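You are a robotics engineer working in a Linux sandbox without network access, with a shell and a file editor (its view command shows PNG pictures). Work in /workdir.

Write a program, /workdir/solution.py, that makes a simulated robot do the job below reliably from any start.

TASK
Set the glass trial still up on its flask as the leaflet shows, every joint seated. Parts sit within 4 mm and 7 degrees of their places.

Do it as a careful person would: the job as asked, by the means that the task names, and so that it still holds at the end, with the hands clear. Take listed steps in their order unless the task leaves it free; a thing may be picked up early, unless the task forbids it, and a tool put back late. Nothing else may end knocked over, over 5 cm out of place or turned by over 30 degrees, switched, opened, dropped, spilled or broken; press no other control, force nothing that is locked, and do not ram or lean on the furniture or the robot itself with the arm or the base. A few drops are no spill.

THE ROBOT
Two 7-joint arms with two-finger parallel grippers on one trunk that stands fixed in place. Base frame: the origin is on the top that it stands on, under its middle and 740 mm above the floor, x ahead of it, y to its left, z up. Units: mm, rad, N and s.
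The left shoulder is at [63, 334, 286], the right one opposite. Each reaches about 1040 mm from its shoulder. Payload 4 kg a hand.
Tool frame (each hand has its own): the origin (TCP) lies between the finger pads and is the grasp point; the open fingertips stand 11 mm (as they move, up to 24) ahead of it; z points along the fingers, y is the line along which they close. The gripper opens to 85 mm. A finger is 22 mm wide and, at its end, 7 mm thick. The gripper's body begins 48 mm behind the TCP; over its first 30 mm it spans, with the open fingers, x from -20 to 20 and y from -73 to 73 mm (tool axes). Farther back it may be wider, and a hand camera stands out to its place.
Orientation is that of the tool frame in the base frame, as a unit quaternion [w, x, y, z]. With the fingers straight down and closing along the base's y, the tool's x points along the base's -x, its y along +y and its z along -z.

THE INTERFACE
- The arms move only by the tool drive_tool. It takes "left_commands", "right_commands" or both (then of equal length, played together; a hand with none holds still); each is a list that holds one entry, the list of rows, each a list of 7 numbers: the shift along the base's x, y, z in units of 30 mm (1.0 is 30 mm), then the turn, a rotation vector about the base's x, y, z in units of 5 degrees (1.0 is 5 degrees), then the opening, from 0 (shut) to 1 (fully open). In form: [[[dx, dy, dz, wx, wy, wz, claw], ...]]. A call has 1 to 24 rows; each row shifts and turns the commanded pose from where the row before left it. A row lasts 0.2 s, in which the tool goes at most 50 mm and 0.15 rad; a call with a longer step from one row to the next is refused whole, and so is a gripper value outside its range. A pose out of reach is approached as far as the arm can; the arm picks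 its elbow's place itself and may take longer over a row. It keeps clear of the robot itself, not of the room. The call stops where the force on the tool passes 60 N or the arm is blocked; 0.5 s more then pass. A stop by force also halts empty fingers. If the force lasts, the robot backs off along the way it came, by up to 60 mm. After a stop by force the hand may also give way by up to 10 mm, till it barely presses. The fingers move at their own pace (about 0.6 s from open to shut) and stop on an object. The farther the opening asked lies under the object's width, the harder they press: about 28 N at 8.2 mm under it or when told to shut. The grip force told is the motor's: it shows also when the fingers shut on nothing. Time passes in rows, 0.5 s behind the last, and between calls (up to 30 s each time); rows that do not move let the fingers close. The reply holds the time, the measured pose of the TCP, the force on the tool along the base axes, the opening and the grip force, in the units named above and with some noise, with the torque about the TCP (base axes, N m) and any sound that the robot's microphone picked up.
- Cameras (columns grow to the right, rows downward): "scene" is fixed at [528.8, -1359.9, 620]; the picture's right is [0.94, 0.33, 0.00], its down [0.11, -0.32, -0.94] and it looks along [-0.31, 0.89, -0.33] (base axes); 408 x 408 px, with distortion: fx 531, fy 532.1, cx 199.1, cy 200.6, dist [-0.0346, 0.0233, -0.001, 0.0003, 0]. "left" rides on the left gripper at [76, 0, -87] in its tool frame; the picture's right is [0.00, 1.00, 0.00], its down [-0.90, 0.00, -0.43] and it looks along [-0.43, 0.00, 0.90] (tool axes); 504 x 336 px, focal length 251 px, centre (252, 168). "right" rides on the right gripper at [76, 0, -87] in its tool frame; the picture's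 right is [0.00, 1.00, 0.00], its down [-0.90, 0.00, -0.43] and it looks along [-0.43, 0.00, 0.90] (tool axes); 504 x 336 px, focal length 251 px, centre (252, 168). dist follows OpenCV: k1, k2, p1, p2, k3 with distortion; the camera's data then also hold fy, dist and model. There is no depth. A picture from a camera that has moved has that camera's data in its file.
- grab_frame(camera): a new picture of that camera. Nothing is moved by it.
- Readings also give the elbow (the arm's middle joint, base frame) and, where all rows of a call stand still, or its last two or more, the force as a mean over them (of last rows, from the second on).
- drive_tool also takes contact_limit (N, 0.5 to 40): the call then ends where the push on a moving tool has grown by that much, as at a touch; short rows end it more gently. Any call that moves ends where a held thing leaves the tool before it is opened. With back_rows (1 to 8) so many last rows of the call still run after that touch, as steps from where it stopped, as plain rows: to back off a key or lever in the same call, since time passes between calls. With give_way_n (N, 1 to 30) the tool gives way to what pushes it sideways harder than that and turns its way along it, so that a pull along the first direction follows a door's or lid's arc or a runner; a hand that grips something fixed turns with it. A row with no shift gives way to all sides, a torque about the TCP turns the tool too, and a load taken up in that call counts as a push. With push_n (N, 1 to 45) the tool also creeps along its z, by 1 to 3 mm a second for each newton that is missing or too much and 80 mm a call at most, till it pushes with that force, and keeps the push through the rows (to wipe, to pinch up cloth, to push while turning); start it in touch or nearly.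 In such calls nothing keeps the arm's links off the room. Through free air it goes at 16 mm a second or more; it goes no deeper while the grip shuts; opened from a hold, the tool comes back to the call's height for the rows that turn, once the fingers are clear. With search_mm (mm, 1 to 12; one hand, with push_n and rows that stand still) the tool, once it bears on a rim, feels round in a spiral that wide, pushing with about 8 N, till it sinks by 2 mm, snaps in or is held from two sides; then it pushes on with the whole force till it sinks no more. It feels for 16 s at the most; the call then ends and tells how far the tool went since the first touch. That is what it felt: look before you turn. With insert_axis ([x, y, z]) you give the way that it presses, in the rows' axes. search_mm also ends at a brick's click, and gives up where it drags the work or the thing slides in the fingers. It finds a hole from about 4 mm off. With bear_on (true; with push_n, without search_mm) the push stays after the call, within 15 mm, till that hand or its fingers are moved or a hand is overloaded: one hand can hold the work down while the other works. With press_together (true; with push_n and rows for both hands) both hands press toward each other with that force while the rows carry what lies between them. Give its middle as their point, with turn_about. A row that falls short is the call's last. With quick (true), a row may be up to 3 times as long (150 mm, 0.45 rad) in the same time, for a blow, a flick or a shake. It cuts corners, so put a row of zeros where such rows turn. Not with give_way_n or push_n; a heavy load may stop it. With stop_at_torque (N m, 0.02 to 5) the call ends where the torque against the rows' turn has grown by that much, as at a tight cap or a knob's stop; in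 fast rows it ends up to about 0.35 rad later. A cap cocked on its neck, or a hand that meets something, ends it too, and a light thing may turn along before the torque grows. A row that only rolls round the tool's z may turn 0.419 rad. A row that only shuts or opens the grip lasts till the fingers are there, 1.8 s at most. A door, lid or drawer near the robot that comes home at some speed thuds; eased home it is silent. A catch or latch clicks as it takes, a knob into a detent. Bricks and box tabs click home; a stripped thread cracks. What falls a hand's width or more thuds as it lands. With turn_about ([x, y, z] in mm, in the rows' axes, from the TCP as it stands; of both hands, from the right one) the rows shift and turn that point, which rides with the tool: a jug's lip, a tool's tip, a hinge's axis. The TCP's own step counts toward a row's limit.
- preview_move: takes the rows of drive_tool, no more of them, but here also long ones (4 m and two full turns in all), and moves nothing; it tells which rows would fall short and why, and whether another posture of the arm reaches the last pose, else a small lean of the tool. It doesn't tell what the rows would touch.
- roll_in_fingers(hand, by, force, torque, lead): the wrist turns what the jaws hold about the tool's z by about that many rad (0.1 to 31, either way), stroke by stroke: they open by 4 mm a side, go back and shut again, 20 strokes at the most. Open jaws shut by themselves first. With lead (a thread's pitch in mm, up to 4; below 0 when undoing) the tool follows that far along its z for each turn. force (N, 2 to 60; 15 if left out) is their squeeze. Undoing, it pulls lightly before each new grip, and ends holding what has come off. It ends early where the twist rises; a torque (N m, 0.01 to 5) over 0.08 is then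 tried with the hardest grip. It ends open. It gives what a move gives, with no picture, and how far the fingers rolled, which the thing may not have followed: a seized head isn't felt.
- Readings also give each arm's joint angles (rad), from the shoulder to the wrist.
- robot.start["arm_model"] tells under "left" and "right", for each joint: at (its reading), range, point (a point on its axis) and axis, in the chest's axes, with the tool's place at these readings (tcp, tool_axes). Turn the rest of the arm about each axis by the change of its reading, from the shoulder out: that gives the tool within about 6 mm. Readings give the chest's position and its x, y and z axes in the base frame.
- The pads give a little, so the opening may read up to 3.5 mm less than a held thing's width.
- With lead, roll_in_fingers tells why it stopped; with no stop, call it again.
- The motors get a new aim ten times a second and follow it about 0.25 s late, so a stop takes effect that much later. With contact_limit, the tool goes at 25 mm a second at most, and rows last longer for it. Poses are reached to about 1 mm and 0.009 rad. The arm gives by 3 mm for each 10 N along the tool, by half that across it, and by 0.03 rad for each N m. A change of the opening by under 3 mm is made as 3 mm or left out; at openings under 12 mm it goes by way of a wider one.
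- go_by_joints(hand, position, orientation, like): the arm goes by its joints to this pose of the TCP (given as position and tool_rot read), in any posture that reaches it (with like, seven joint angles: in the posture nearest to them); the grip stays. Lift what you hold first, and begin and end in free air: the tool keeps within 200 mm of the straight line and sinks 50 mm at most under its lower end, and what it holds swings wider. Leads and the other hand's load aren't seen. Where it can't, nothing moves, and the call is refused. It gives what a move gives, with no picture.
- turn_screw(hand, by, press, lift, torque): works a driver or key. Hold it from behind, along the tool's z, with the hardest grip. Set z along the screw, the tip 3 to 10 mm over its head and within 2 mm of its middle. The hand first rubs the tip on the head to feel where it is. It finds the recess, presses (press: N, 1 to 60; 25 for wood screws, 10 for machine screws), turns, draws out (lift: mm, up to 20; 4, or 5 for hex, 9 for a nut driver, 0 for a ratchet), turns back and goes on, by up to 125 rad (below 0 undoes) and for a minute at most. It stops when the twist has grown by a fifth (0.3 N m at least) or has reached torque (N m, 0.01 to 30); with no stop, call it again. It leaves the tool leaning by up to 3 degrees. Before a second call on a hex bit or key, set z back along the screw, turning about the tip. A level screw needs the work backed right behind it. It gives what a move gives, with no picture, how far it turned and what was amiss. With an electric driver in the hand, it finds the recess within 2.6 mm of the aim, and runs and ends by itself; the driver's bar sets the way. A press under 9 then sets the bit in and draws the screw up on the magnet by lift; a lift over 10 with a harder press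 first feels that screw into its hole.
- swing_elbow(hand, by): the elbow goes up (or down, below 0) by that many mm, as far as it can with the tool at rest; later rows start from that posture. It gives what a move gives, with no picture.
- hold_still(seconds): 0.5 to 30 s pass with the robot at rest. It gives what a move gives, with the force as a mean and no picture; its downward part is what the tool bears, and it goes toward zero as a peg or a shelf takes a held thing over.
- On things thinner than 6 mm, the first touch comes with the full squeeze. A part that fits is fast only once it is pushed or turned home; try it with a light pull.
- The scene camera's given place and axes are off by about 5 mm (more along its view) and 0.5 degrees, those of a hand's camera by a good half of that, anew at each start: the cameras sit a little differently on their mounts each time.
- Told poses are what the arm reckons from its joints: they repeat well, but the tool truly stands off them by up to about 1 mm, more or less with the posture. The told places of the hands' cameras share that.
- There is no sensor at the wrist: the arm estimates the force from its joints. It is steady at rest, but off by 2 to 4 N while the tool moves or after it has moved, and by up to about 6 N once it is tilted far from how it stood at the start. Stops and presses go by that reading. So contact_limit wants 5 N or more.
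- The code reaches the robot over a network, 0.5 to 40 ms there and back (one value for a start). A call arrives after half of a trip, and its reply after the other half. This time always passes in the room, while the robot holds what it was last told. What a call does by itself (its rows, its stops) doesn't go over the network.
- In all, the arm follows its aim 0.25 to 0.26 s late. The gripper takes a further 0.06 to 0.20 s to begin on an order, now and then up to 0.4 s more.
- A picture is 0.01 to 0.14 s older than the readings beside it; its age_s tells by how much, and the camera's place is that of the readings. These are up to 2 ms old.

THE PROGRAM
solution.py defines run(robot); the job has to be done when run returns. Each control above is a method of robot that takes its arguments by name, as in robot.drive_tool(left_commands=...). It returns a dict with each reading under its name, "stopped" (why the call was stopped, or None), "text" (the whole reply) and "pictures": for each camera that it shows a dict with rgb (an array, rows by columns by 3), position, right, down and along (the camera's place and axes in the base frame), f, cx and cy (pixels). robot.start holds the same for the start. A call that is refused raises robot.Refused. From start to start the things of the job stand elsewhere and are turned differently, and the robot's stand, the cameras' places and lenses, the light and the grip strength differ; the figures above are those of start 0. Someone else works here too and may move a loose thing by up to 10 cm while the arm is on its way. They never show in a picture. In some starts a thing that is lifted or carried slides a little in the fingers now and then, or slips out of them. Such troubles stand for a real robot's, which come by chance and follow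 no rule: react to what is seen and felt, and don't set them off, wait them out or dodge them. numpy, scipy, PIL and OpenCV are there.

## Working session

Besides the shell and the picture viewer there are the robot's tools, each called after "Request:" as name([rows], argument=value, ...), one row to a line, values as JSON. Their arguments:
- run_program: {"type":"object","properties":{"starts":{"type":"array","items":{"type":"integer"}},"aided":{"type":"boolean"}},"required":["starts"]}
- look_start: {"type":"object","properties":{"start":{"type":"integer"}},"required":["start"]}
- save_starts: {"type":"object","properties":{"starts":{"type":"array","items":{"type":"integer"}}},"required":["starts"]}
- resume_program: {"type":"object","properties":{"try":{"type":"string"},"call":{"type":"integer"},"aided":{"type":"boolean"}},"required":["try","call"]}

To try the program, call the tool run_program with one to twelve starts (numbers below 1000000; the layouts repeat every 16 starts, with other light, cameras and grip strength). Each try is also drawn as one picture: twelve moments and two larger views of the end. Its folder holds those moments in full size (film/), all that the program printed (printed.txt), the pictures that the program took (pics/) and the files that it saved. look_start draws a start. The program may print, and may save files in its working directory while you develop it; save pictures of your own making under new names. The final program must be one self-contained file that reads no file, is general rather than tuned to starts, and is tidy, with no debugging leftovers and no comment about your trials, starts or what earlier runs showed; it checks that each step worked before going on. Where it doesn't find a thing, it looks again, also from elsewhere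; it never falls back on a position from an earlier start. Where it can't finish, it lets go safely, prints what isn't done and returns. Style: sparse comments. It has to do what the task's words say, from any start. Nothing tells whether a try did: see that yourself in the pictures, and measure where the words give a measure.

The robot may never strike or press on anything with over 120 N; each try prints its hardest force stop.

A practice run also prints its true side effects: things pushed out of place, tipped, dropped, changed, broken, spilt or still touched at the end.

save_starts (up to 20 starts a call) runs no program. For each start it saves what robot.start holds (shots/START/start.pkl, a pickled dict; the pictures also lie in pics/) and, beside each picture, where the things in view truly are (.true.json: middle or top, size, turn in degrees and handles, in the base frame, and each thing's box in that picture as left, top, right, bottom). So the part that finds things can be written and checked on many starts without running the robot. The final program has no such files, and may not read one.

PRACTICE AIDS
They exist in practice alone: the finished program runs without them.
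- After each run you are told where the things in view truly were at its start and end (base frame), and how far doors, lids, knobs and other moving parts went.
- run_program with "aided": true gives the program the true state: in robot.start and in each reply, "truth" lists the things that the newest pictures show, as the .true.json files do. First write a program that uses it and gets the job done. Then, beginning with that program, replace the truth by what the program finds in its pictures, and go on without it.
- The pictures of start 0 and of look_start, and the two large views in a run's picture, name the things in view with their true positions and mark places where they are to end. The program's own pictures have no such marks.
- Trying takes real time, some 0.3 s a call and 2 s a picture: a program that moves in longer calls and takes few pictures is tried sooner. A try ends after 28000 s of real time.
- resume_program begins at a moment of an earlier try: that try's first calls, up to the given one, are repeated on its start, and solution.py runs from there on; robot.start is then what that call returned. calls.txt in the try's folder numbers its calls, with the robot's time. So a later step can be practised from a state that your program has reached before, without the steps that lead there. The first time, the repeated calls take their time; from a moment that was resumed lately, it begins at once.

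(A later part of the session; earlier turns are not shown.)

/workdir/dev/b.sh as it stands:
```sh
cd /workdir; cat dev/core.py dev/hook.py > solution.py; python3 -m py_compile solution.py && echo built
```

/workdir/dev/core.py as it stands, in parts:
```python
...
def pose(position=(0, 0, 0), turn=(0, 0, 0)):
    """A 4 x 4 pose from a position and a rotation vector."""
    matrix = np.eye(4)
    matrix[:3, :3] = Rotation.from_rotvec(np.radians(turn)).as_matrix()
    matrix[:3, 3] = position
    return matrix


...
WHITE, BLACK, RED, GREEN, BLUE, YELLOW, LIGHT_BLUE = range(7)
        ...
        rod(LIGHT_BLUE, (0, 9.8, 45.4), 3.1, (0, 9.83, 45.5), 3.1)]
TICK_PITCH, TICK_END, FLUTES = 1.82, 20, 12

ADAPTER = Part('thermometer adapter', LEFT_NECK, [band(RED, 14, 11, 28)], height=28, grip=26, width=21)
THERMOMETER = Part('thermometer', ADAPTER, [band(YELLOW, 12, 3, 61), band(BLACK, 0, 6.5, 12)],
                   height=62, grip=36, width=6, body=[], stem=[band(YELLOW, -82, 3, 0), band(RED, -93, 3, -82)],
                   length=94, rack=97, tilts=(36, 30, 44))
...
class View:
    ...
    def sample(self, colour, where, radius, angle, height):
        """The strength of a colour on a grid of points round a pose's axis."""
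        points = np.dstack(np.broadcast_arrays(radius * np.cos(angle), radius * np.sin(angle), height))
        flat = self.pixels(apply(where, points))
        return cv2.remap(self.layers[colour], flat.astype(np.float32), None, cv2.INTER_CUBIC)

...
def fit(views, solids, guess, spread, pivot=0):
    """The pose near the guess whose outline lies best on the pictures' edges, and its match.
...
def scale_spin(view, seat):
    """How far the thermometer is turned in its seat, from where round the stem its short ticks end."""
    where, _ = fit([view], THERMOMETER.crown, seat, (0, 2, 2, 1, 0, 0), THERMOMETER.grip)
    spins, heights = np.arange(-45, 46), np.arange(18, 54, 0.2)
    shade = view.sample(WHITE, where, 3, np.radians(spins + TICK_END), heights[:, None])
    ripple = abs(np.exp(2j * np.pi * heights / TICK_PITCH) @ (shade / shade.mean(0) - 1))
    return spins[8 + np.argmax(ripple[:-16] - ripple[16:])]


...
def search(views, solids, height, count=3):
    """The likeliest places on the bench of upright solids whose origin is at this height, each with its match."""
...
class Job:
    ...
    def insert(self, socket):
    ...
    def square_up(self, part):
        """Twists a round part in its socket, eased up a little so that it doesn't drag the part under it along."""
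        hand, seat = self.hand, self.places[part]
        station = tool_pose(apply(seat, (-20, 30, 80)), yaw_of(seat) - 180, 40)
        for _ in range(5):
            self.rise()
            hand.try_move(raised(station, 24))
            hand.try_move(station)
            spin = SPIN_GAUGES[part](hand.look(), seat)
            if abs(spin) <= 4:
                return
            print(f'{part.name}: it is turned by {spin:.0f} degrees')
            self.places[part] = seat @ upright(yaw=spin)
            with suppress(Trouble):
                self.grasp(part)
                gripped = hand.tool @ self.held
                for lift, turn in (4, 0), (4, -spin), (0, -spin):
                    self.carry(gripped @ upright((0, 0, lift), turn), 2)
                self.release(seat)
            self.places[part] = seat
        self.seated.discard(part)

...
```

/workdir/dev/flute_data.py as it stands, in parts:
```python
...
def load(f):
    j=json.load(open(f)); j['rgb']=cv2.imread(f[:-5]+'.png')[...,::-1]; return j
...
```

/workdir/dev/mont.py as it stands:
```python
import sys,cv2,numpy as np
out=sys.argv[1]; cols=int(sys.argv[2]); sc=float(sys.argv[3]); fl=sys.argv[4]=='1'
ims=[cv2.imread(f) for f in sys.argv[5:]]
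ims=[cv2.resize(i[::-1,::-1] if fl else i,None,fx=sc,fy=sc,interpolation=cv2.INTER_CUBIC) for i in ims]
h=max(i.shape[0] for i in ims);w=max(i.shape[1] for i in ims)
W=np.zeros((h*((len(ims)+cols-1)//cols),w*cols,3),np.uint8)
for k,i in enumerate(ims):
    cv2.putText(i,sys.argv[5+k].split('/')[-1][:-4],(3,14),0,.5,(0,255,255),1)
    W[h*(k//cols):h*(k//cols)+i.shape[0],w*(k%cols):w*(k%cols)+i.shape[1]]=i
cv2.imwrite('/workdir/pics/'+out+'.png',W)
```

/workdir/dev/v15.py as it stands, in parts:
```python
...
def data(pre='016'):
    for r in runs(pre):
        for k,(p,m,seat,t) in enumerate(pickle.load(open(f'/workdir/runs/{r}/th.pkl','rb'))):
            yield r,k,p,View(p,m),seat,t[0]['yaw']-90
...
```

```bash
cd /workdir && for f in runs/021_*/log.txt; do echo $f $(grep "    scale" $f | sed -E 's/ *scale (-?[0-9]+).* y(-?[0-9]+) t.*/\1:\2/'); done; awk '/===== thermometer$/{p=1} /===== feed/{p=0} p' runs/021_start72/log.txt | sed -n '24,62p' | cut -c1-200; awk '/===== cold finger/{p=1} p' runs/021_start74/log.txt | grep -E "fit|spin|!!" | cut -c1-200
```

```text
runs/021_start62/log.txt -6:-6 0:0 -10:-10 0:0
runs/021_start63/log.txt -19:-17 4:3 -12:-12 -1:0
runs/021_start64/log.txt 7:7 -1:-1 -15:-13 1:1
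runs/021_start65/log.txt 21:19 -3:-2 -10:-10 1:0
runs/021_start66/log.txt 12:11 1:-1 7:7 0:1
runs/021_start67/log.txt 25:22 -3:-4 -7:-8 -1:-1
runs/021_start72/log.txt 22:19 -4:-6 8:8 -1:-1
runs/021_start74/log.txt -1:-2 -5:-6 0:-1
runs/021_start79/log.txt 9:9 -1:0 12:13 0:0
runs/021_start80/log.txt -9:-9 -1:0 9:9 0:0
runs/021_start81/log.txt 13:12 -1:0 12:12 1:1
runs/021_start83/log.txt -15:-14 1:2 -6:-7 0:0
  #60 95s press [115.5, -186.6, 207.3] F[1.0, -0.4, 2.1] w6.0
  #61 97s release [114.9, -185.6, 208.3] F[-0.3, -0.4, 1.1] w16.0
  #62 98s release [114.7, -186.1, 253.6] F[0.8, 1.0, 0.9] w16.0
  #63 PIC check_seated
    fit check_seated [ 116.1 -191.1  164. ] yaw 0.2 lean [0. 0.]  m 0.60 moved [ 0.4 -1.2  0. ]  | true [ 115. -190.  164.] y19 t0
  #64 98s rise [115.0, -185.7, 268.0] F[0.2, 0.8, -0.8] w16.0
  #65 102s square_up [96.0, -162.3, 267.8] F[0.0, 3.1, -0.7] w16.0
  #66 102s square_up [95.8, -160.7, 244.2] F[0.5, 1.3, 0.8] w16.0
  #67 PIC square_up
    fit scale_spin [ 116.1 -190.7  165. ] yaw 0.2 lean [ 0.  -0.3]  m 0.61 moved [-0.   0.4  1. ]  | true [ 115. -190.  164.] y19 t0
    scale 22  | true [ 115. -190.  164.] y19 t0
  #68 103s clear_out [96.5, -161.1, 268.1] F[0.0, 1.7, -1.1] w16.0
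  #69 105s clear_out [239.9, -161.0, 267.6] F[1.0, 3.1, 0.0] w16.0
  #70 108s grasp [239.7, -191.5, 268.0] F[0.6, -0.2, -0.4] w28.0
  preview every row is in reach
  #72 110s grasp [135.8, -190.4, 267.7] F[1.9, 1.2, 0.3] w28.0
  #73 110s grasp [116.5, -187.0, 256.1] F[0.9, -0.1, 1.3] w28.0
  #74 PIC grasp
    fit grasp [ 115.9 -191.1  164. ] yaw 22.2 lean [0. 0.]  m 0.60 moved [-0.2  0.1  0. ]  | true [ 115. -190.  164.] y19 t0
  #75 111s grasp [116.3, -185.8, 236.4] F[0.6, 0.3, 1.1] w28.0
  #76 113s grasp [116.2, -186.4, 206.8] F[0.4, 0.3, 1.1] w28.0
  #77 114s grasp [115.5, -186.5, 207.1] F[0.2, 0.9, 1.2] w6.0
  #78 115s square_up [115.2, -186.3, 210.5] F[0.7, 0.2, 0.8] w6.0
  #79 116s square_up [117.0, -186.8, 210.7] F[1.7, 1.8, 0.5] w6.0
  #80 117s square_up [117.5, -186.9, 206.9] F[1.9, 2.7, 0.5] w6.0
  #81 119s press [117.6, -187.2, 206.7] F[1.6, 3.0, 0.9] w6.0
  #82 120s release [117.6, -187.1, 207.6] F[1.9, 2.5, 0.1] w16.0
  #83 121s release [117.4, -187.0, 252.3] F[-0.1, 1.8, 0.2] w16.0
  #84 121s rise [118.1, -186.0, 268.0] F[0.3, 1.4, -0.7] w16.0
  #85 124s square_up [95.2, -162.0, 267.7] F[1.0, 2.5, -0.5] w16.0
  #86 125s square_up [96.7, -161.4, 243.8] F[1.1, 2.1, 1.0] w16.0
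  #87 PIC square_up
    fit scale_spin [ 116.1 -191.3  164.3] yaw 0.2 lean [ 0.  -0.4]  m 0.60 moved [ 0.  -0.2  0.3]  | true [ 116. -191.  164.] y-6 t0
    scale -4  | true [ 116. -191.  164.] y-6 t0
    fit grasp [164.3   4.9  50. ] yaw -0.6 lean [0. 0.]  m 0.63 moved [ 0.6 -1.1  0. ]  | true [165.   5.  50.] y0 t0
    spin grasp -1.0 from -0.6  | true [165.   5.  50.] y0 t0
    fit inspect [ 270.3 -199.8  158.5] yaw -112.4 lean [-0.2 -0.6]  m 0.51 moved [ 0.4 -0.3 -0.1]  | true [ 270. -199.  159.] y1 t0
    spin inspect 0.4 from 0.2  | true [ 270. -199.  159.] y1 t0
    fit crown_in_hand [ 270.3 -199.8  158.7] yaw -112.4 lean [-0.2 -0.6]  m 0.43 moved [-0.   0.   0.2]  | true [ 270. -199.  159.] y1 t0
    fit crown_in_hand [ 115.3 -149.7  305.6] yaw -113.0 lean [0.1 0.1]  m 0.46 moved [-0.   0.  -0.2]  | true [ 115. -149.  306.] y9 t1
    fit check_seated [ 115.3 -149.5  256. ] yaw -0.3 lean [0. 0.]  m 0.61 moved [-0.3 -0.1  0. ]  | true [ 115. -149.  256.] y9 t0
    fit check_seated [ 115.1 -149.4  256. ] yaw -0.3 lean [0. 0.]  m 0.57 moved [-0.5  0.   0. ]  | true [ 115. -149.  256.] y9 t0
    spin check_seated 7.3 from -0.3  | true [ 115. -149.  256.] y9 t0
!! TROUBLE check_seated it sits askew
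    fit grasp [ 115.1 -150.1  256. ] yaw 7.3 lean [0. 0.]  m 0.68 moved [-0.1 -0.7  0. ]  | true [ 115. -149.  256.] y9 t0
    spin grasp 8.3 from 7.3  | true [ 115. -149.  256.] y9 t0
    fit inspect [ 270.1 -198.9  158.9] yaw -112.2 lean [ 0.6 -0.5]  m 0.43 moved [ 0.2  0.1 -0.4]  | true [ 270. -198.  160.] y13 t0
    spin inspect 7.8 from 0.6  | true [ 270. -198.  160.] y13 t0
    fit crown_in_hand [ 269.9 -198.8  159.4] yaw -112.2 lean [ 0.6 -0.5]  m 0.43 moved [-0.3  0.1  0.6]  | true [ 270. -198.  160.] y13 t0
    fit crown_in_hand [ 115.5 -149.8  306.4] yaw -120.2 lean [0.2 0.2]  m 0.45 moved [ 0.  -0.   0.4]  | true [ 116. -149.  307.] y5 t1
    fit check_seated [ 115.7 -149.7  256. ] yaw -0.3 lean [0. 0.]  m 0.60 moved [ 0.1 -0.3  0. ]  | true [ 116. -150.  256.] y4 t0
    fit check_seated [ 115.5 -149.1  256. ] yaw -0.3 lean [0. 0.]  m 0.54 moved [-0.1  0.3  0. ]  | true [ 116. -150.  256.] y4 t0
    spin check_seated 2.5 from -0.3  | true [ 116. -150.  256.] y4 t0
    fit check_whole [ 114.6 -188.9  164.2] yaw -0.3 lean [0. 0.]  m 0.74 moved [-0.3  0.4  0.2]  | true [ 116. -150.  256.] y4 t0
    fit check_whole [ 115.  -109.6  211.5] yaw -0.3 lean [0. 0.]  m 0.61 moved [-0.2 -0.1 -0.5]  | true [ 116. -150.  256.] y4 t0
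    fit check_whole [ 114.8 -148.5  256.9] yaw -0.3 lean [0. 0.]  m 0.55 moved [-0.8  0.9  0.9]  | true [ 116. -150.  256.] y4 t0
```

```bash
cd /workdir && cat > dev/scale_eval.py <<'E'
import sys,glob,re,json,pickle,numpy as np
sys.path.insert(0,'/workdir/dev')
from core import *
from flute_data import load
S=[]
for f in sorted(glob.glob('/workdir/runs/019_*/data.pkl')):
    S+=[(View(d['pic'],d['mount']),d['seat'],d['yaw']) for d in pickle.load(open(f,'rb')) if d['part']=='thermometer' and d['st']==(-20,30,80)]
for d in sorted(glob.glob('/workdir/runs/021_start*')):
    fs=[f for f in sorted(glob.glob(d+'/pics/*_left.json')) if np.linalg.norm(np.array(json.load(open(f))['position'])-(209,-160,262))<9]
    txt=open(d+'/log.txt').read(); sec=txt.split('===== feed')[0]
    ys=[int(y) for y in re.findall(r'    scale.* y(-?\d+) t',sec)]
    mount=np.array(re.search(r'CAL mount \[(.*?)\]',txt)[1].split(),float)
    assert len(fs)==len(ys)
    S+=[(View(load(f),pose(mount)),pose((115,-190,164)),y) for f,y in zip(fs,ys)]
W=[fit([v],THERMOMETER.crown,s,(0,2,2,1,0,0),THERMOMETER.grip)[0] for v,s,y in S]
y=np.array([s[2] for s in S])
for rad in(3,3.15,3.3):
  for hw in(8,11):
    o=[]
    for (v,s,_),w in zip(S,W):
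        spins, heights = np.arange(-45, 46), np.arange(18, 54, 0.2)
        shade = v.sample(WHITE, w, rad, np.radians(spins + TICK_END), heights[:, None])
        ripple = abs(np.exp(2j * np.pi * heights / TICK_PITCH) @ (shade / shade.mean(0) - 1))
        o.append(spins[hw + np.argmax(ripple[:-2*hw] - ripple[2*hw:])])
    e=np.array(o)-y
    print(rad,hw,len(y),'gain,off',np.polyfit(y,o,1).round(2),'sd %.2f max %d'%(e.std(),abs(e).max()),'small max',abs(e[abs(y)<8]).max())
E
python3 dev/scale_eval.py
```

```text
3 8 55 gain,off [ 1.09 -0.03] sd 1.34 max 4 small max 3.0
3 11 55 gain,off [ 1.08 -0.28] sd 2.00 max 5 small max 5.0
3.15 8 55 gain,off [ 1.02 -0.15] sd 1.10 max 3 small max 3.0
3.15 11 55 gain,off [ 1.   -0.22] sd 2.16 max 5 small max 5.0
3.3 8 55 gain,off [ 0.97 -0.25] sd 1.03 max 3 small max 3.0
3.3 11 55 gain,off [ 0.97 -0.37] sd 2.39 max 6 small max 6.0
```

```bash
cd /workdir && python3 - <<'E'
s=open('dev/core.py').read()
s=s.replace("TICK_PITCH, TICK_END, FLUTES = 1.82, 20, 12\n","TICK_PITCH, TICK_RADIUS, TICK_END = 1.82, 3.2, 20\nFLUTES = 12\n")
s=s.replace("view.sample(WHITE, where, 3, np","view.sample(WHITE, where, TICK_RADIUS, np")
s=s.replace("if abs(spin) <= 4:","if abs(spin) <= 3:")
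open('dev/core.py','w').write(s)
E
cp dev/core.py solution.py && python3 -m py_compile solution.py && awk 'length>120' solution.py; python3 -m pyflakes solution.py 2>&1 | head; grep -nE "truth|open\(|pickle|runs/" solution.py; wc -l solution.py; md5sum solution.py
```

```text
python3.13: No module named pyflakes
722 solution.py
c4f21bd7cdfb36decb8a27f96e8e2d34  solution.py
```

Request:
run_program(starts=[84,85,86,87,88,89,90,91,92,93,94,95])

```text
start 84: the program ran to its end; ended at 246 s after 202 calls; force stops 0; side effects: none; picture: runs/022_start84/film.png
truly, at the start (base frame, mm): packed column middle [165.0, 137.0, 66.0], turned 90.0 degrees; still head middle [171.0, -371.0, 68.0], turned 90.0 degrees; cold finger middle [165.0, 5.0, 51.0], turned 90.0 degrees; thermometer adapter middle [165.0, 71.0, 52.0], turned 90.0 degrees; thermometer middle [165.0, -502.0, 81.0], turned 90.0 degrees; feed funnel middle [166.0, -437.0, 76.0], turned 90.0 degrees; stopper middle [165.0, -305.0, 49.0], turned 90.0 degrees
truly, at the end (base frame, mm): packed column middle [115.0, -150.0, 156.0], turned 90.0 degrees; still head middle [121.0, -150.0, 214.0], turned 90.0 degrees; cold finger middle [116.0, -150.0, 257.0], turned 90.0 degrees; thermometer adapter middle [114.0, -190.0, 138.0], turned 90.0 degrees; thermometer middle [115.0, -190.0, 148.0], turned 90.0 degrees; feed funnel middle [116.0, -110.0, 162.0], turned 91.0 degrees; stopper middle [115.0, -111.0, 211.0], turned 90.0 degrees; trial still leaflet middle [-154.0, -435.0, 133.0], turned 79.0 degrees
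The still is set up.

start 85: the program ran to its end; ended at 317 s after 250 calls; force stops 0; side effects: none; picture: runs/022_start85/film.png
truly, at the start (base frame, mm): packed column middle [165.0, 137.0, 66.0], turned 90.0 degrees; still head middle [171.0, -371.0, 68.0], turned 90.0 degrees; cold finger middle [165.0, 5.0, 51.0], turned 90.0 degrees; thermometer adapter middle [165.0, 71.0, 52.0], turned 90.0 degrees; thermometer middle [165.0, -502.0, 81.0], turned 90.0 degrees; feed funnel middle [166.0, -437.0, 76.0], turned 90.0 degrees; stopper middle [165.0, -305.0, 49.0], turned 90.0 degrees
truly, at the end (base frame, mm): packed column middle [115.0, -150.0, 156.0], turned 90.0 degrees; still head middle [121.0, -150.0, 214.0], turned 90.0 degrees; cold finger middle [115.0, -150.0, 257.0], turned 90.0 degrees; thermometer adapter middle [116.0, -191.0, 138.0], turned 90.0 degrees; thermometer middle [116.0, -191.0, 148.0], turned 90.0 degrees; feed funnel middle [117.0, -110.0, 162.0], turned 89.0 degrees; stopper middle [115.0, -111.0, 211.0], turned 89.0 degrees; trial still leaflet middle [-166.0, -361.0, 133.0], turned 85.0 degrees
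cold finger: it sits askew
cold finger: it sits askew
The still is set up.

start 86: the program ran to its end; ended at 270 s after 202 calls; force stops 0; side effects: none; picture: runs/022_start86/film.png
truly, at the start (base frame, mm): packed column middle [165.0, 137.0, 66.0], turned 90.0 degrees; still head middle [171.0, -371.0, 68.0], turned 90.0 degrees; cold finger middle [165.0, 5.0, 51.0], turned 90.0 degrees; thermometer adapter middle [165.0, 71.0, 52.0], turned 90.0 degrees; thermometer middle [165.0, -502.0, 81.0], turned 90.0 degrees; feed funnel middle [167.0, -437.0, 76.0], turned 90.0 degrees; stopper middle [165.0, -305.0, 49.0], turned 90.0 degrees
truly, at the end (base frame, mm): packed column middle [115.0, -150.0, 156.0], turned 91.0 degrees; still head middle [121.0, -151.0, 214.0], turned 91.0 degrees; cold finger middle [116.0, -151.0, 257.0], turned 91.0 degrees; thermometer adapter middle [115.0, -191.0, 138.0], turned 90.0 degrees; thermometer middle [115.0, -190.0, 148.0], turned 90.0 degrees; feed funnel middle [117.0, -110.0, 162.0], turned 90.0 degrees; stopper middle [115.0, -110.0, 211.0], turned 89.0 degrees; trial still leaflet middle [-112.0, -494.0, 133.0], turned 86.0 degrees
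The still is set up.

start 87: the program ran to its end; ended at 244 s after 202 calls; force stops 0; side effects: none; picture: runs/022_start87/film.png
truly, at the start (base frame, mm): packed column middle [165.0, 137.0, 66.0], turned 90.0 degrees; still head middle [171.0, -371.0, 68.0], turned 90.0 degrees; cold finger middle [165.0, 5.0, 51.0], turned 90.0 degrees; thermometer adapter middle [165.0, 71.0, 52.0], turned 90.0 degrees; thermometer middle [165.0, -502.0, 81.0], turned 90.0 degrees; feed funnel middle [166.0, -437.0, 76.0], turned 90.0 degrees; stopper middle [165.0, -305.0, 49.0], turned 90.0 degrees; trial still leaflet middle [-107.0, -441.0, 133.0], turned 88.0 degrees
truly, at the end (base frame, mm): packed column middle [115.0, -150.0, 156.0], turned 90.0 degrees; still head middle [121.0, -151.0, 214.0], turned 90.0 degrees; cold finger middle [115.0, -150.0, 257.0], turned 90.0 degrees; thermometer adapter middle [114.0, -191.0, 138.0], turned 90.0 degrees; thermometer middle [115.0, -191.0, 148.0], turned 90.0 degrees; feed funnel middle [116.0, -110.0, 162.0], turned 92.0 degrees; stopper middle [115.0, -111.0, 211.0], turned 90.0 degrees; trial still leaflet middle [-107.0, -441.0, 133.0], turned 88.0 degrees
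The still is set up.

start 88: the program ran to its end; ended at 242 s after 202 calls; force stops 0; side effects: none; picture: runs/022_start88/film.png
truly, at the start (base frame, mm): packed column middle [165.0, 137.0, 66.0], turned 90.0 degrees; still head middle [171.0, -371.0, 68.0], turned 90.0 degrees; cold finger middle [165.0, 5.0, 51.0], turned 90.0 degrees; thermometer adapter middle [165.0, 71.0, 52.0], turned 90.0 degrees; thermometer middle [165.0, -502.0, 81.0], turned 90.0 degrees; feed funnel middle [167.0, -437.0, 76.0], turned 90.0 degrees; stopper middle [165.0, -305.0, 49.0], turned 90.0 degrees
truly, at the end (base frame, mm): packed column middle [115.0, -150.0, 156.0], turned 90.0 degrees; still head middle [122.0, -150.0, 214.0], turned 90.0 degrees; cold finger middle [115.0, -150.0, 257.0], turned 89.0 degrees; thermometer adapter middle [115.0, -191.0, 138.0], turned 90.0 degrees; thermometer middle [115.0, -191.0, 148.0], turned 90.0 degrees; feed funnel middle [117.0, -110.0, 162.0], turned 90.0 degrees; stopper middle [115.0, -111.0, 211.0], turned 90.0 degrees; trial still leaflet middle [-164.0, -445.0, 133.0], turned 98.0 degrees
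The still is set up.

start 89: the program ran to its end; ended at 307 s after 249 calls; force stops 0; side effects: none; picture: runs/022_start89/film.png
truly, at the start (base frame, mm): packed column middle [165.0, 137.0, 66.0], turned 90.0 degrees; still head middle [171.0, -371.0, 68.0], turned 90.0 degrees; cold finger middle [165.0, 5.0, 51.0], turned 90.0 degrees; thermometer adapter middle [165.0, 71.0, 52.0], turned 90.0 degrees; thermometer middle [165.0, -502.0, 81.0], turned 90.0 degrees; feed funnel middle [166.0, -437.0, 76.0], turned 90.0 degrees; stopper middle [165.0, -305.0, 49.0], turned 90.0 degrees
truly, at the end (base frame, mm): packed column middle [115.0, -150.0, 156.0], turned 90.0 degrees; still head middle [121.0, -150.0, 214.0], turned 90.0 degrees; cold finger middle [115.0, -150.0, 257.0], turned 90.0 degrees; thermometer adapter middle [115.0, -190.0, 138.0], turned 91.0 degrees; thermometer middle [115.0, -191.0, 148.0], turned 89.0 degrees; feed funnel middle [117.0, -110.0, 162.0], turned 91.0 degrees; stopper middle [115.0, -110.0, 211.0], turned 90.0 degrees; trial still leaflet middle [-127.0, -409.0, 133.0], turned 89.0 degrees
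still head: it slid in the fingers
still head: it slid in the fingers
still head: it slid in the fingers
The still is set up.

start 90: the program ran to its end; ended at 286 s after 220 calls; force stops 0; side effects: none; picture: runs/022_start90/film.png
truly, at the start (base frame, mm): packed column middle [165.0, 137.0, 66.0], turned 90.0 degrees; still head middle [171.0, -371.0, 68.0], turned 90.0 degrees; cold finger middle [165.0, 5.0, 51.0], turned 90.0 degrees; thermometer adapter middle [165.0, 71.0, 52.0], turned 90.0 degrees; thermometer middle [165.0, -502.0, 81.0], turned 90.0 degrees; feed funnel middle [166.0, -437.0, 76.0], turned 90.0 degrees; stopper middle [165.0, -305.0, 49.0], turned 90.0 degrees
truly, at the end (base frame, mm): packed column middle [115.0, -150.0, 156.0], turned 90.0 degrees; still head middle [121.0, -150.0, 214.0], turned 90.0 degrees; cold finger middle [115.0, -149.0, 257.0], turned 91.0 degrees; thermometer adapter middle [116.0, -190.0, 138.0], turned 90.0 degrees; thermometer middle [116.0, -190.0, 148.0], turned 90.0 degrees; feed funnel middle [116.0, -110.0, 162.0], turned 89.0 degrees; stopper middle [115.0, -111.0, 211.0], turned 61.0 degrees; trial still leaflet middle [-168.0, -361.0, 133.0], turned 92.0 degrees
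stopper: it is turned by 14 degrees
The still is set up.

start 91: the program ran to its end; ended at 269 s after 220 calls; force stops 0; side effects: none; picture: runs/022_start91/film.png
truly, at the start (base frame, mm): packed column middle [165.0, 137.0, 66.0], turned 90.0 degrees; still head middle [171.0, -371.0, 68.0], turned 90.0 degrees; cold finger middle [165.0, 5.0, 51.0], turned 90.0 degrees; thermometer adapter middle [165.0, 71.0, 52.0], turned 90.0 degrees; thermometer middle [165.0, -502.0, 81.0], turned 90.0 degrees; feed funnel middle [166.0, -437.0, 76.0], turned 90.0 degrees; stopper middle [165.0, -305.0, 49.0], turned 90.0 degrees
truly, at the end (base frame, mm): packed column middle [115.0, -150.0, 156.0], turned 90.0 degrees; still head middle [122.0, -150.0, 214.0], turned 91.0 degrees; cold finger middle [116.0, -150.0, 257.0], turned 90.0 degrees; thermometer adapter middle [115.0, -190.0, 138.0], turned 90.0 degrees; thermometer middle [116.0, -191.0, 148.0], turned 90.0 degrees; feed funnel middle [116.0, -110.0, 162.0], turned 90.0 degrees; stopper middle [115.0, -110.0, 211.0], turned 90.0 degrees; trial still leaflet middle [-132.0, -433.0, 133.0], turned 91.0 degrees
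stopper: it is turned by -10 degrees
The still is set up.

start 92: the program ran to its end; ended at 291 s after 228 calls; force stops 0; side effects: none; picture: runs/022_start92/film.png
truly, at the start (base frame, mm): packed column middle [165.0, 137.0, 66.0], turned 90.0 degrees; still head middle [171.0, -371.0, 68.0], turned 90.0 degrees; cold finger middle [165.0, 5.0, 51.0], turned 90.0 degrees; thermometer adapter middle [165.0, 71.0, 52.0], turned 90.0 degrees; feed funnel middle [167.0, -437.0, 76.0], turned 90.0 degrees; stopper middle [165.0, -305.0, 49.0], turned 90.0 degrees
truly, at the end (base frame, mm): packed column middle [115.0, -150.0, 156.0], turned 90.0 degrees; still head middle [122.0, -150.0, 214.0], turned 90.0 degrees; cold finger middle [116.0, -150.0, 257.0], turned 91.0 degrees; thermometer adapter middle [115.0, -189.0, 138.0], turned 90.0 degrees; thermometer middle [115.0, -189.0, 148.0], turned 90.0 degrees; feed funnel middle [117.0, -110.0, 162.0], turned 91.0 degrees; stopper middle [115.0, -110.0, 211.0], turned 91.0 degrees; trial still leaflet middle [-155.0, -345.0, 133.0], turned 78.0 degrees
feed funnel: it slid in the fingers
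stopper: it is turned by 9 degrees
The still is set up.

start 93: the program ran to its end; ended at 248 s after 202 calls; force stops 0; side effects: none; picture: runs/022_start93/film.png
truly, at the start (base frame, mm): packed column middle [165.0, 137.0, 66.0], turned 90.0 degrees; still head middle [171.0, -371.0, 68.0], turned 90.0 degrees; cold finger middle [165.0, 5.0, 51.0], turned 90.0 degrees; thermometer adapter middle [165.0, 71.0, 52.0], turned 90.0 degrees; thermometer middle [165.0, -502.0, 81.0], turned 90.0 degrees; feed funnel middle [167.0, -437.0, 76.0], turned 90.0 degrees; stopper middle [165.0, -305.0, 49.0], turned 90.0 degrees
truly, at the end (base frame, mm): packed column middle [115.0, -150.0, 156.0], turned 90.0 degrees; still head middle [121.0, -150.0, 214.0], turned 90.0 degrees; cold finger middle [115.0, -150.0, 257.0], turned 90.0 degrees; thermometer adapter middle [115.0, -191.0, 138.0], turned 90.0 degrees; thermometer middle [115.0, -191.0, 148.0], turned 90.0 degrees; feed funnel middle [117.0, -110.0, 162.0], turned 92.0 degrees; stopper middle [115.0, -111.0, 211.0], turned 90.0 degrees; trial still leaflet middle [-182.0, -410.0, 133.0], turned 87.0 degrees
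The still is set up.

start 94: the program ran to its end; ended at 262 s after 202 calls; force stops 0; side effects: none; picture: runs/022_start94/film.png
truly, at the start (base frame, mm): packed column middle [165.0, 137.0, 66.0], turned 90.0 degrees; still head middle [171.0, -371.0, 68.0], turned 90.0 degrees; cold finger middle [165.0, 5.0, 51.0], turned 90.0 degrees; thermometer adapter middle [165.0, 71.0, 52.0], turned 90.0 degrees; thermometer middle [165.0, -502.0, 81.0], turned 90.0 degrees; feed funnel middle [166.0, -437.0, 76.0], turned 90.0 degrees; stopper middle [165.0, -305.0, 49.0], turned 90.0 degrees
truly, at the end (base frame, mm): packed column middle [115.0, -150.0, 156.0], turned 90.0 degrees; still head middle [121.0, -150.0, 214.0], turned 90.0 degrees; cold finger middle [115.0, -150.0, 257.0], turned 91.0 degrees; thermometer adapter middle [114.0, -190.0, 138.0], turned 90.0 degrees; thermometer middle [113.0, -190.0, 148.0], turned 90.0 degrees; feed funnel middle [116.0, -110.0, 162.0], turned 90.0 degrees; stopper middle [115.0, -111.0, 211.0], turned 90.0 degrees; trial still leaflet middle [-166.0, -432.0, 133.0], turned 85.0 degrees
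The still is set up.

start 95: the program ran to its end; ended at 284 s after 229 calls; force stops 0; side effects: none; picture: runs/022_start95/film.png
truly, at the start (base frame, mm): packed column middle [165.0, 137.0, 66.0], turned 90.0 degrees; still head middle [171.0, -371.0, 68.0], turned 90.0 degrees; cold finger middle [165.0, 5.0, 51.0], turned 90.0 degrees; thermometer adapter middle [165.0, 71.0, 52.0], turned 90.0 degrees; thermometer middle [165.0, -502.0, 81.0], turned 90.0 degrees; feed funnel middle [167.0, -437.0, 76.0], turned 90.0 degrees; stopper middle [165.0, -305.0, 49.0], turned 90.0 degrees
truly, at the end (base frame, mm): packed column middle [115.0, -150.0, 156.0], turned 90.0 degrees; still head middle [122.0, -150.0, 214.0], turned 90.0 degrees; cold finger middle [116.0, -150.0, 257.0], turned 90.0 degrees; thermometer adapter middle [116.0, -189.0, 138.0], turned 90.0 degrees; thermometer middle [116.0, -189.0, 148.0], turned 89.0 degrees; feed funnel middle [116.0, -110.0, 162.0], turned 91.0 degrees; stopper middle [115.0, -109.0, 211.0], turned 90.0 degrees; trial still leaflet middle [-154.0, -407.0, 133.0], turned 90.0 degrees
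thermometer adapter: it did not go home
stopper: it is turned by 11 degrees
The still is set up.
```

Request:
run_program(starts=[96,97,98,99,100,101,102,103,104,105,106,107])

```text
start 96: the program ran to its end; ended at 242 s after 202 calls; force stops 0; side effects: none; picture: runs/023_start96/film.png
truly, at the start (base frame, mm): packed column middle [165.0, 137.0, 66.0], turned 90.0 degrees; still head middle [171.0, -371.0, 68.0], turned 90.0 degrees; cold finger middle [165.0, 5.0, 51.0], turned 90.0 degrees; thermometer adapter middle [165.0, 71.0, 52.0], turned 90.0 degrees; feed funnel middle [166.0, -437.0, 76.0], turned 90.0 degrees; stopper middle [165.0, -305.0, 49.0], turned 90.0 degrees
truly, at the end (base frame, mm): packed column middle [115.0, -150.0, 156.0], turned 90.0 degrees; still head middle [121.0, -149.0, 214.0], turned 90.0 degrees; cold finger middle [115.0, -149.0, 257.0], turned 90.0 degrees; thermometer adapter middle [116.0, -190.0, 138.0], turned 90.0 degrees; thermometer middle [116.0, -190.0, 148.0], turned 90.0 degrees; feed funnel middle [116.0, -110.0, 162.0], turned 91.0 degrees; stopper middle [115.0, -111.0, 211.0], turned 90.0 degrees; trial still leaflet middle [-173.0, -340.0, 133.0], turned 87.0 degrees
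The still is set up.

start 97: the program ran to its end; ended at 269 s after 222 calls; force stops 0; side effects: none; picture: runs/023_start97/film.png
truly, at the start (base frame, mm): packed column middle [165.0, 137.0, 66.0], turned 90.0 degrees; still head middle [171.0, -371.0, 68.0], turned 90.0 degrees; cold finger middle [165.0, 5.0, 51.0], turned 90.0 degrees; thermometer adapter middle [165.0, 71.0, 52.0], turned 90.0 degrees; thermometer middle [165.0, -502.0, 81.0], turned 90.0 degrees; feed funnel middle [167.0, -437.0, 76.0], turned 90.0 degrees; stopper middle [165.0, -305.0, 49.0], turned 90.0 degrees
truly, at the end (base frame, mm): packed column middle [115.0, -150.0, 156.0], turned 90.0 degrees; still head middle [122.0, -150.0, 214.0], turned 90.0 degrees; cold finger middle [116.0, -150.0, 257.0], turned 90.0 degrees; thermometer adapter middle [115.0, -190.0, 138.0], turned 90.0 degrees; thermometer middle [115.0, -190.0, 148.0], turned 90.0 degrees; feed funnel middle [117.0, -110.0, 162.0], turned 91.0 degrees; stopper middle [115.0, -110.0, 211.0], turned 89.0 degrees; trial still leaflet middle [-160.0, -483.0, 133.0], turned 97.0 degrees
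thermometer: it is turned by 7 degrees
The still is set up.

start 98: the program ran to its end; ended at 261 s after 202 calls; force stops 0; side effects: none; picture: runs/023_start98/film.png
truly, at the start (base frame, mm): packed column middle [165.0, 137.0, 66.0], turned 90.0 degrees; still head middle [171.0, -371.0, 68.0], turned 90.0 degrees; cold finger middle [165.0, 5.0, 51.0], turned 90.0 degrees; thermometer adapter middle [165.0, 71.0, 52.0], turned 90.0 degrees; thermometer middle [165.0, -502.0, 81.0], turned 90.0 degrees; feed funnel middle [167.0, -437.0, 76.0], turned 90.0 degrees; stopper middle [165.0, -305.0, 49.0], turned 90.0 degrees
truly, at the end (base frame, mm): packed column middle [115.0, -150.0, 156.0], turned 90.0 degrees; still head middle [121.0, -151.0, 214.0], turned 90.0 degrees; cold finger middle [115.0, -150.0, 257.0], turned 90.0 degrees; thermometer adapter middle [115.0, -191.0, 138.0], turned 90.0 degrees; thermometer middle [116.0, -191.0, 148.0], turned 90.0 degrees; feed funnel middle [116.0, -110.0, 162.0], turned 92.0 degrees; stopper middle [115.0, -111.0, 211.0], turned 90.0 degrees; trial still leaflet middle [-162.0, -324.0, 133.0], turned 86.0 degrees
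The still is set up.

start 99: the program ran to its end; ended at 273 s after 218 calls; force stops 0; side effects: none; picture: runs/023_start99/film.png
truly, at the start (base frame, mm): packed column middle [165.0, 137.0, 66.0], turned 90.0 degrees; still head middle [171.0, -371.0, 68.0], turned 90.0 degrees; cold finger middle [165.0, 5.0, 51.0], turned 90.0 degrees; thermometer adapter middle [165.0, 71.0, 52.0], turned 90.0 degrees; thermometer middle [165.0, -502.0, 81.0], turned 90.0 degrees; feed funnel middle [167.0, -437.0, 76.0], turned 90.0 degrees; stopper middle [165.0, -305.0, 49.0], turned 90.0 degrees
truly, at the end (base frame, mm): packed column middle [115.0, -150.0, 156.0], turned 90.0 degrees; still head middle [121.0, -151.0, 214.0], turned 90.0 degrees; cold finger middle [115.0, -150.0, 257.0], turned 89.0 degrees; thermometer adapter middle [115.0, -189.0, 138.0], turned 90.0 degrees; thermometer middle [116.0, -189.0, 148.0], turned 90.0 degrees; feed funnel middle [117.0, -110.0, 162.0], turned 91.0 degrees; stopper middle [115.0, -110.0, 211.0], turned 90.0 degrees; trial still leaflet middle [-149.0, -338.0, 133.0], turned 102.0 degrees
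packed column: it slid in the fingers
still head: it slid in the fingers
The still is set up.

start 100: the program ran to its end; ended at 256 s after 202 calls; force stops 0; side effects: none; picture: runs/023_start100/film.png
truly, at the start (base frame, mm): packed column middle [165.0, 137.0, 66.0], turned 90.0 degrees; still head middle [171.0, -371.0, 68.0], turned 90.0 degrees; cold finger middle [165.0, 5.0, 51.0], turned 90.0 degrees; thermometer adapter middle [165.0, 71.0, 52.0], turned 90.0 degrees; thermometer middle [165.0, -502.0, 81.0], turned 90.0 degrees; feed funnel middle [167.0, -437.0, 76.0], turned 90.0 degrees; stopper middle [165.0, -305.0, 49.0], turned 90.0 degrees
truly, at the end (base frame, mm): packed column middle [115.0, -150.0, 156.0], turned 90.0 degrees; still head middle [121.0, -150.0, 214.0], turned 90.0 degrees; cold finger middle [115.0, -149.0, 257.0], turned 90.0 degrees; thermometer adapter middle [116.0, -191.0, 138.0], turned 90.0 degrees; thermometer middle [116.0, -191.0, 148.0], turned 89.0 degrees; feed funnel middle [117.0, -110.0, 162.0], turned 91.0 degrees; stopper middle [115.0, -110.0, 211.0], turned 90.0 degrees; trial still leaflet middle [-154.0, -436.0, 133.0], turned 79.0 degrees
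The still is set up.

start 101: the program ran to its end; ended at 250 s after 202 calls; force stops 0; side effects: none; picture: runs/023_start101/film.png
truly, at the start (base frame, mm): packed column middle [165.0, 137.0, 66.0], turned 90.0 degrees; still head middle [171.0, -371.0, 68.0], turned 90.0 degrees; cold finger middle [165.0, 5.0, 51.0], turned 90.0 degrees; thermometer adapter middle [165.0, 71.0, 52.0], turned 90.0 degrees; thermometer middle [165.0, -502.0, 81.0], turned 90.0 degrees; feed funnel middle [167.0, -437.0, 76.0], turned 90.0 degrees; stopper middle [165.0, -305.0, 49.0], turned 90.0 degrees
truly, at the end (base frame, mm): packed column middle [115.0, -150.0, 156.0], turned 90.0 degrees; still head middle [121.0, -150.0, 214.0], turned 90.0 degrees; cold finger middle [115.0, -150.0, 257.0], turned 89.0 degrees; thermometer adapter middle [115.0, -191.0, 138.0], turned 90.0 degrees; thermometer middle [115.0, -192.0, 148.0], turned 90.0 degrees; feed funnel middle [116.0, -110.0, 162.0], turned 91.0 degrees; stopper middle [115.0, -111.0, 211.0], turned 90.0 degrees; trial still leaflet middle [-166.0, -361.0, 133.0], turned 85.0 degrees
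The still is set up.

start 102: the program ran to its end; ended at 239 s after 202 calls; force stops 0; side effects: none; picture: runs/023_start102/film.png
truly, at the start (base frame, mm): packed column middle [165.0, 137.0, 66.0], turned 90.0 degrees; still head middle [171.0, -371.0, 68.0], turned 90.0 degrees; cold finger middle [165.0, 5.0, 51.0], turned 90.0 degrees; thermometer adapter middle [165.0, 71.0, 52.0], turned 90.0 degrees; thermometer middle [165.0, -502.0, 81.0], turned 90.0 degrees; feed funnel middle [166.0, -437.0, 76.0], turned 90.0 degrees; stopper middle [165.0, -305.0, 49.0], turned 90.0 degrees; trial still leaflet middle [-112.0, -494.0, 133.0], turned 86.0 degrees
truly, at the end (base frame, mm): packed column middle [115.0, -150.0, 156.0], turned 90.0 degrees; still head middle [122.0, -150.0, 214.0], turned 91.0 degrees; cold finger middle [116.0, -150.0, 257.0], turned 91.0 degrees; thermometer adapter middle [116.0, -191.0, 138.0], turned 90.0 degrees; thermometer middle [116.0, -191.0, 148.0], turned 90.0 degrees; feed funnel middle [117.0, -110.0, 162.0], turned 92.0 degrees; stopper middle [115.0, -110.0, 211.0], turned 89.0 degrees; trial still leaflet middle [-112.0, -494.0, 133.0], turned 86.0 degrees
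The still is set up.

start 103: the program ran to its end; ended at 309 s after 256 calls; force stops 0; side effects: none; picture: runs/023_start103/film.png
truly, at the start (base frame, mm): packed column middle [165.0, 137.0, 66.0], turned 90.0 degrees; still head middle [171.0, -371.0, 68.0], turned 90.0 degrees; cold finger middle [165.0, 5.0, 51.0], turned 90.0 degrees; thermometer adapter middle [165.0, 71.0, 52.0], turned 90.0 degrees; thermometer middle [165.0, -502.0, 81.0], turned 90.0 degrees; feed funnel middle [166.0, -437.0, 76.0], turned 90.0 degrees; stopper middle [165.0, -305.0, 49.0], turned 90.0 degrees; trial still leaflet middle [-107.0, -441.0, 133.0], turned 88.0 degrees
truly, at the end (base frame, mm): packed column middle [115.0, -150.0, 156.0], turned 90.0 degrees; still head middle [122.0, -150.0, 214.0], turned 90.0 degrees; cold finger middle [116.0, -150.0, 257.0], turned 91.0 degrees; thermometer adapter middle [114.0, -191.0, 138.0], turned 90.0 degrees; thermometer middle [114.0, -191.0, 148.0], turned 91.0 degrees; feed funnel middle [117.0, -110.0, 162.0], turned 90.0 degrees; stopper middle [115.0, -111.0, 211.0], turned 91.0 degrees; trial still leaflet middle [-107.0, -441.0, 133.0], turned 88.0 degrees
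thermometer: it slid in the fingers
thermometer: it is turned by -12 degrees
stopper: it is turned by -9 degrees
still head: it slid in the fingers
The still is set up.

start 104: the program ran to its end; ended at 242 s after 202 calls; force stops 0; side effects: none; picture: runs/023_start104/film.png
truly, at the start (base frame, mm): packed column middle [165.0, 137.0, 66.0], turned 90.0 degrees; still head middle [171.0, -371.0, 68.0], turned 90.0 degrees; cold finger middle [165.0, 5.0, 51.0], turned 90.0 degrees; thermometer adapter middle [165.0, 71.0, 52.0], turned 90.0 degrees; thermometer middle [165.0, -502.0, 81.0], turned 90.0 degrees; feed funnel middle [166.0, -437.0, 76.0], turned 90.0 degrees; stopper middle [165.0, -305.0, 49.0], turned 90.0 degrees
truly, at the end (base frame, mm): packed column middle [115.0, -150.0, 156.0], turned 90.0 degrees; still head middle [122.0, -149.0, 214.0], turned 90.0 degrees; cold finger middle [116.0, -149.0, 257.0], turned 90.0 degrees; thermometer adapter middle [114.0, -190.0, 138.0], turned 89.0 degrees; thermometer middle [114.0, -190.0, 148.0], turned 90.0 degrees; feed funnel middle [117.0, -110.0, 162.0], turned 90.0 degrees; stopper middle [115.0, -111.0, 211.0], turned 90.0 degrees; trial still leaflet middle [-164.0, -445.0, 133.0], turned 98.0 degrees
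The still is set up.

start 105: the program ran to its end; ended at 228 s after 188 calls; force stops 0; side effects: none; picture: runs/023_start105/film.png
truly, at the start (base frame, mm): packed column middle [165.0, 137.0, 66.0], turned 90.0 degrees; still head middle [171.0, -371.0, 68.0], turned 90.0 degrees; cold finger middle [165.0, 5.0, 51.0], turned 90.0 degrees; thermometer adapter middle [165.0, 71.0, 52.0], turned 90.0 degrees; thermometer middle [165.0, -502.0, 81.0], turned 90.0 degrees; feed funnel middle [167.0, -437.0, 76.0], turned 90.0 degrees; stopper middle [165.0, -305.0, 49.0], turned 90.0 degrees
truly, at the end (base frame, mm): packed column middle [115.0, -150.0, 156.0], turned 90.0 degrees; still head middle [229.0, -264.0, 25.0], turned 40.0 degrees; cold finger middle [165.0, 5.0, 51.0], turned 90.0 degrees; thermometer adapter middle [116.0, -191.0, 138.0], turned 90.0 degrees; thermometer middle [116.0, -191.0, 148.0], turned 90.0 degrees; feed funnel middle [117.0, -110.0, 162.0], turned 90.0 degrees; stopper middle [115.0, -111.0, 211.0], turned 90.0 degrees; trial still leaflet middle [-127.0, -409.0, 133.0], turned 89.0 degrees
still head: it slid in the fingers
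still head: it is not seen clearly in the fingers
still head: it is not seen clearly in the fingers
still head: it slipped out of the fingers
Stopped: the still head was not found
Not done: still head, cold finger

start 106: the program ran to its end; ended at 248 s after 202 calls; force stops 0; side effects: none; picture: runs/023_start106/film.png
truly, at the start (base frame, mm): packed column middle [165.0, 137.0, 66.0], turned 90.0 degrees; still head middle [171.0, -371.0, 68.0], turned 90.0 degrees; cold finger middle [165.0, 5.0, 51.0], turned 90.0 degrees; thermometer adapter middle [165.0, 71.0, 52.0], turned 90.0 degrees; thermometer middle [165.0, -502.0, 81.0], turned 90.0 degrees; feed funnel middle [166.0, -437.0, 76.0], turned 90.0 degrees; stopper middle [165.0, -305.0, 49.0], turned 90.0 degrees
truly, at the end (base frame, mm): packed column middle [115.0, -150.0, 156.0], turned 90.0 degrees; still head middle [121.0, -150.0, 214.0], turned 90.0 degrees; cold finger middle [115.0, -150.0, 257.0], turned 90.0 degrees; thermometer adapter middle [115.0, -191.0, 138.0], turned 90.0 degrees; thermometer middle [115.0, -192.0, 148.0], turned 90.0 degrees; feed funnel middle [116.0, -110.0, 162.0], turned 91.0 degrees; stopper middle [114.0, -110.0, 211.0], turned 91.0 degrees; trial still leaflet middle [-168.0, -361.0, 133.0], turned 92.0 degrees
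The still is set up.

start 107: the program ran to its end; ended at 252 s after 202 calls; force stops 0; side effects: none; picture: runs/023_start107/film.png
truly, at the start (base frame, mm): packed column middle [165.0, 137.0, 66.0], turned 90.0 degrees; still head middle [171.0, -371.0, 68.0], turned 90.0 degrees; cold finger middle [165.0, 5.0, 51.0], turned 90.0 degrees; thermometer adapter middle [165.0, 71.0, 52.0], turned 90.0 degrees; thermometer middle [165.0, -502.0, 81.0], turned 90.0 degrees; feed funnel middle [166.0, -437.0, 76.0], turned 90.0 degrees; stopper middle [165.0, -305.0, 49.0], turned 90.0 degrees
truly, at the end (base frame, mm): packed column middle [115.0, -150.0, 156.0], turned 90.0 degrees; still head middle [122.0, -150.0, 214.0], turned 90.0 degrees; cold finger middle [116.0, -150.0, 257.0], turned 90.0 degrees; thermometer adapter middle [116.0, -191.0, 138.0], turned 90.0 degrees; thermometer middle [116.0, -191.0, 148.0], turned 90.0 degrees; feed funnel middle [117.0, -110.0, 162.0], turned 92.0 degrees; stopper middle [115.0, -110.0, 211.0], turned 90.0 degrees; trial still leaflet middle [-132.0, -433.0, 133.0], turned 91.0 degrees
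The still is set up.
```

```bash
cd /workdir && md5sum solution.py && python3 dev/mont.py m1 2 1.4 1 $(for s in 90 95; do ls runs/022_start$s/pics/*_left.png | tail -2; done)
```

```text
c4f21bd7cdfb36decb8a27f96e8e2d34  solution.py
```

View /workdir/pics/m1.png

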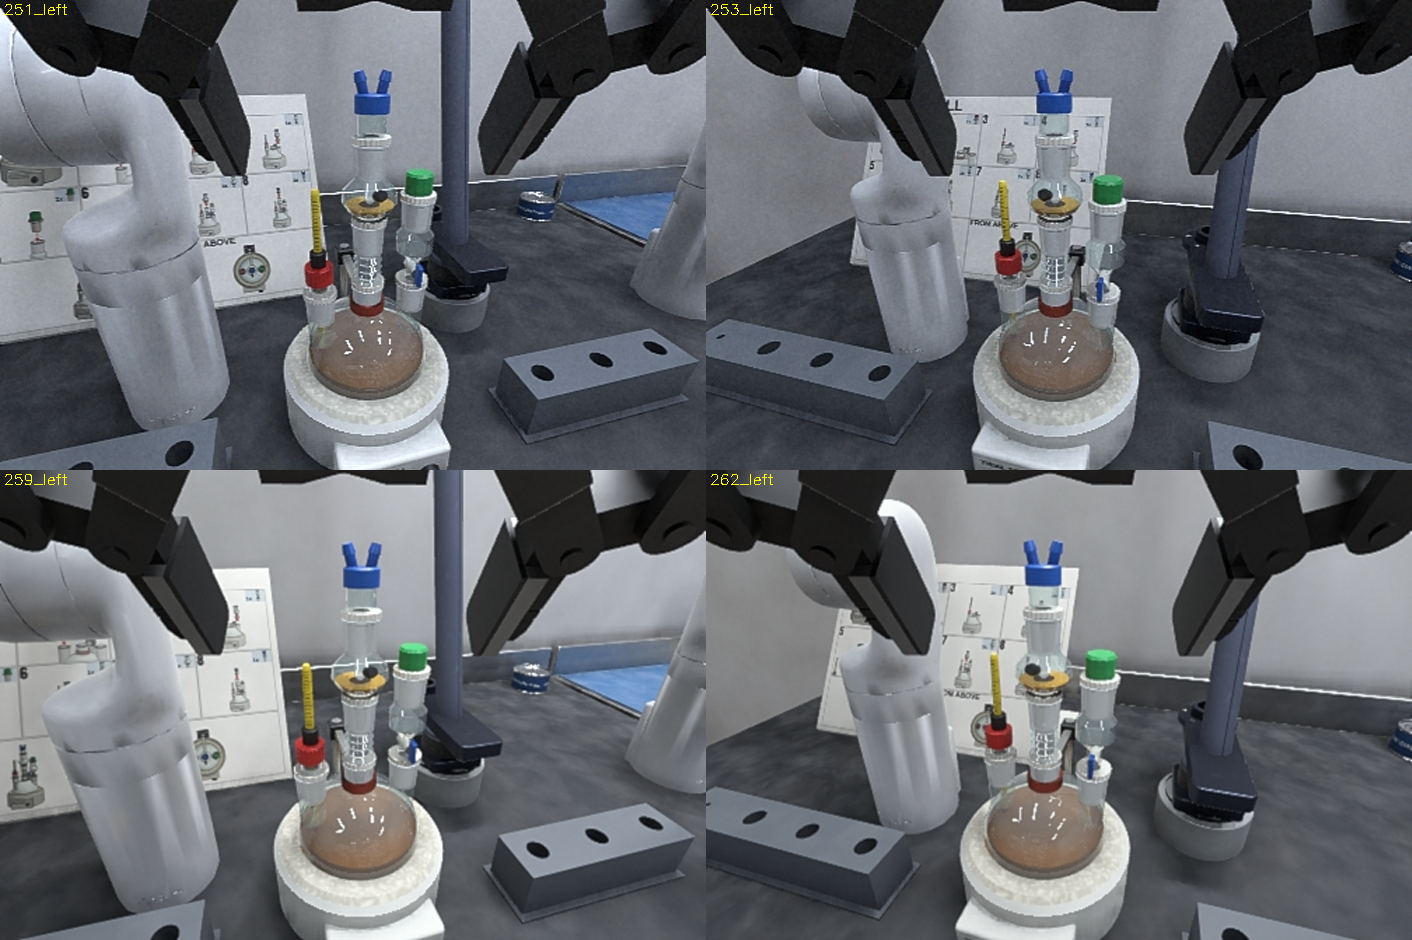

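```bash
cd /workdir && D=runs/023_start105 && tail -48 $D/calls.txt | cut -c1-220; ls $D/pics/*_left.png | tail -18 | xargs -n1 basename | tr '\n' ' '; python3 dev/mont.py m1 3 0.95 0 $(ls $D/pics/*_left.png | tail -14 | head -12)
```

```text
141 178.9 s drive_tool
142 179.8 s drive_tool
143 180.9 s drive_tool
144 180.9 s grab_frame
145 181.9 s drive_tool
146 184.0 s drive_tool
147 186.0 s drive_tool
148 186.0 s preview_move
149 188.7 s drive_tool
150 189.6 s drive_tool
151 189.6 s grab_frame
152 190.4 s drive_tool
153 192.1 s drive_tool
154 193.2 s drive_tool
155 194.5 s drive_tool
156 195.6 s drive_tool
157 196.7 s drive_tool
158 198.6 s drive_tool
159 198.6 s grab_frame
160 200.8 s drive_tool
161 202.9 s drive_tool
162 204.7 s drive_tool
163 204.7 s grab_frame
164 205.9 s drive_tool
165 207.2 s drive_tool
166 208.9 s drive_tool
167 208.9 s grab_frame
168 209.9 s drive_tool
169 209.9 s grab_frame
170 210.9 s drive_tool
171 210.9 s grab_frame
172 213.1 s drive_tool
173 216.2 s drive_tool
174 216.2 s grab_frame
175 217.9 s drive_tool
176 217.9 s grab_frame
177 219.6 s drive_tool
178 219.6 s grab_frame
179 221.1 s drive_tool
180 221.1 s grab_frame
181 222.8 s drive_tool
182 222.8 s grab_frame
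183 224.3 s drive_tool
184 224.3 s grab_frame
185 226.1 s drive_tool
186 226.1 s grab_frame
187 227.9 s drive_tool
188 227.9 s grab_frame
152_left.png 161_left.png 165_left.png 171_left.png 179_left.png 187_left.png 192_left.png 196_left.png 198_left.png 200_left.png 204_left.png 206_left.png 208_left.png 210_left.png 212_left.png 215_left.png 217_left.png 219_left.png 
```

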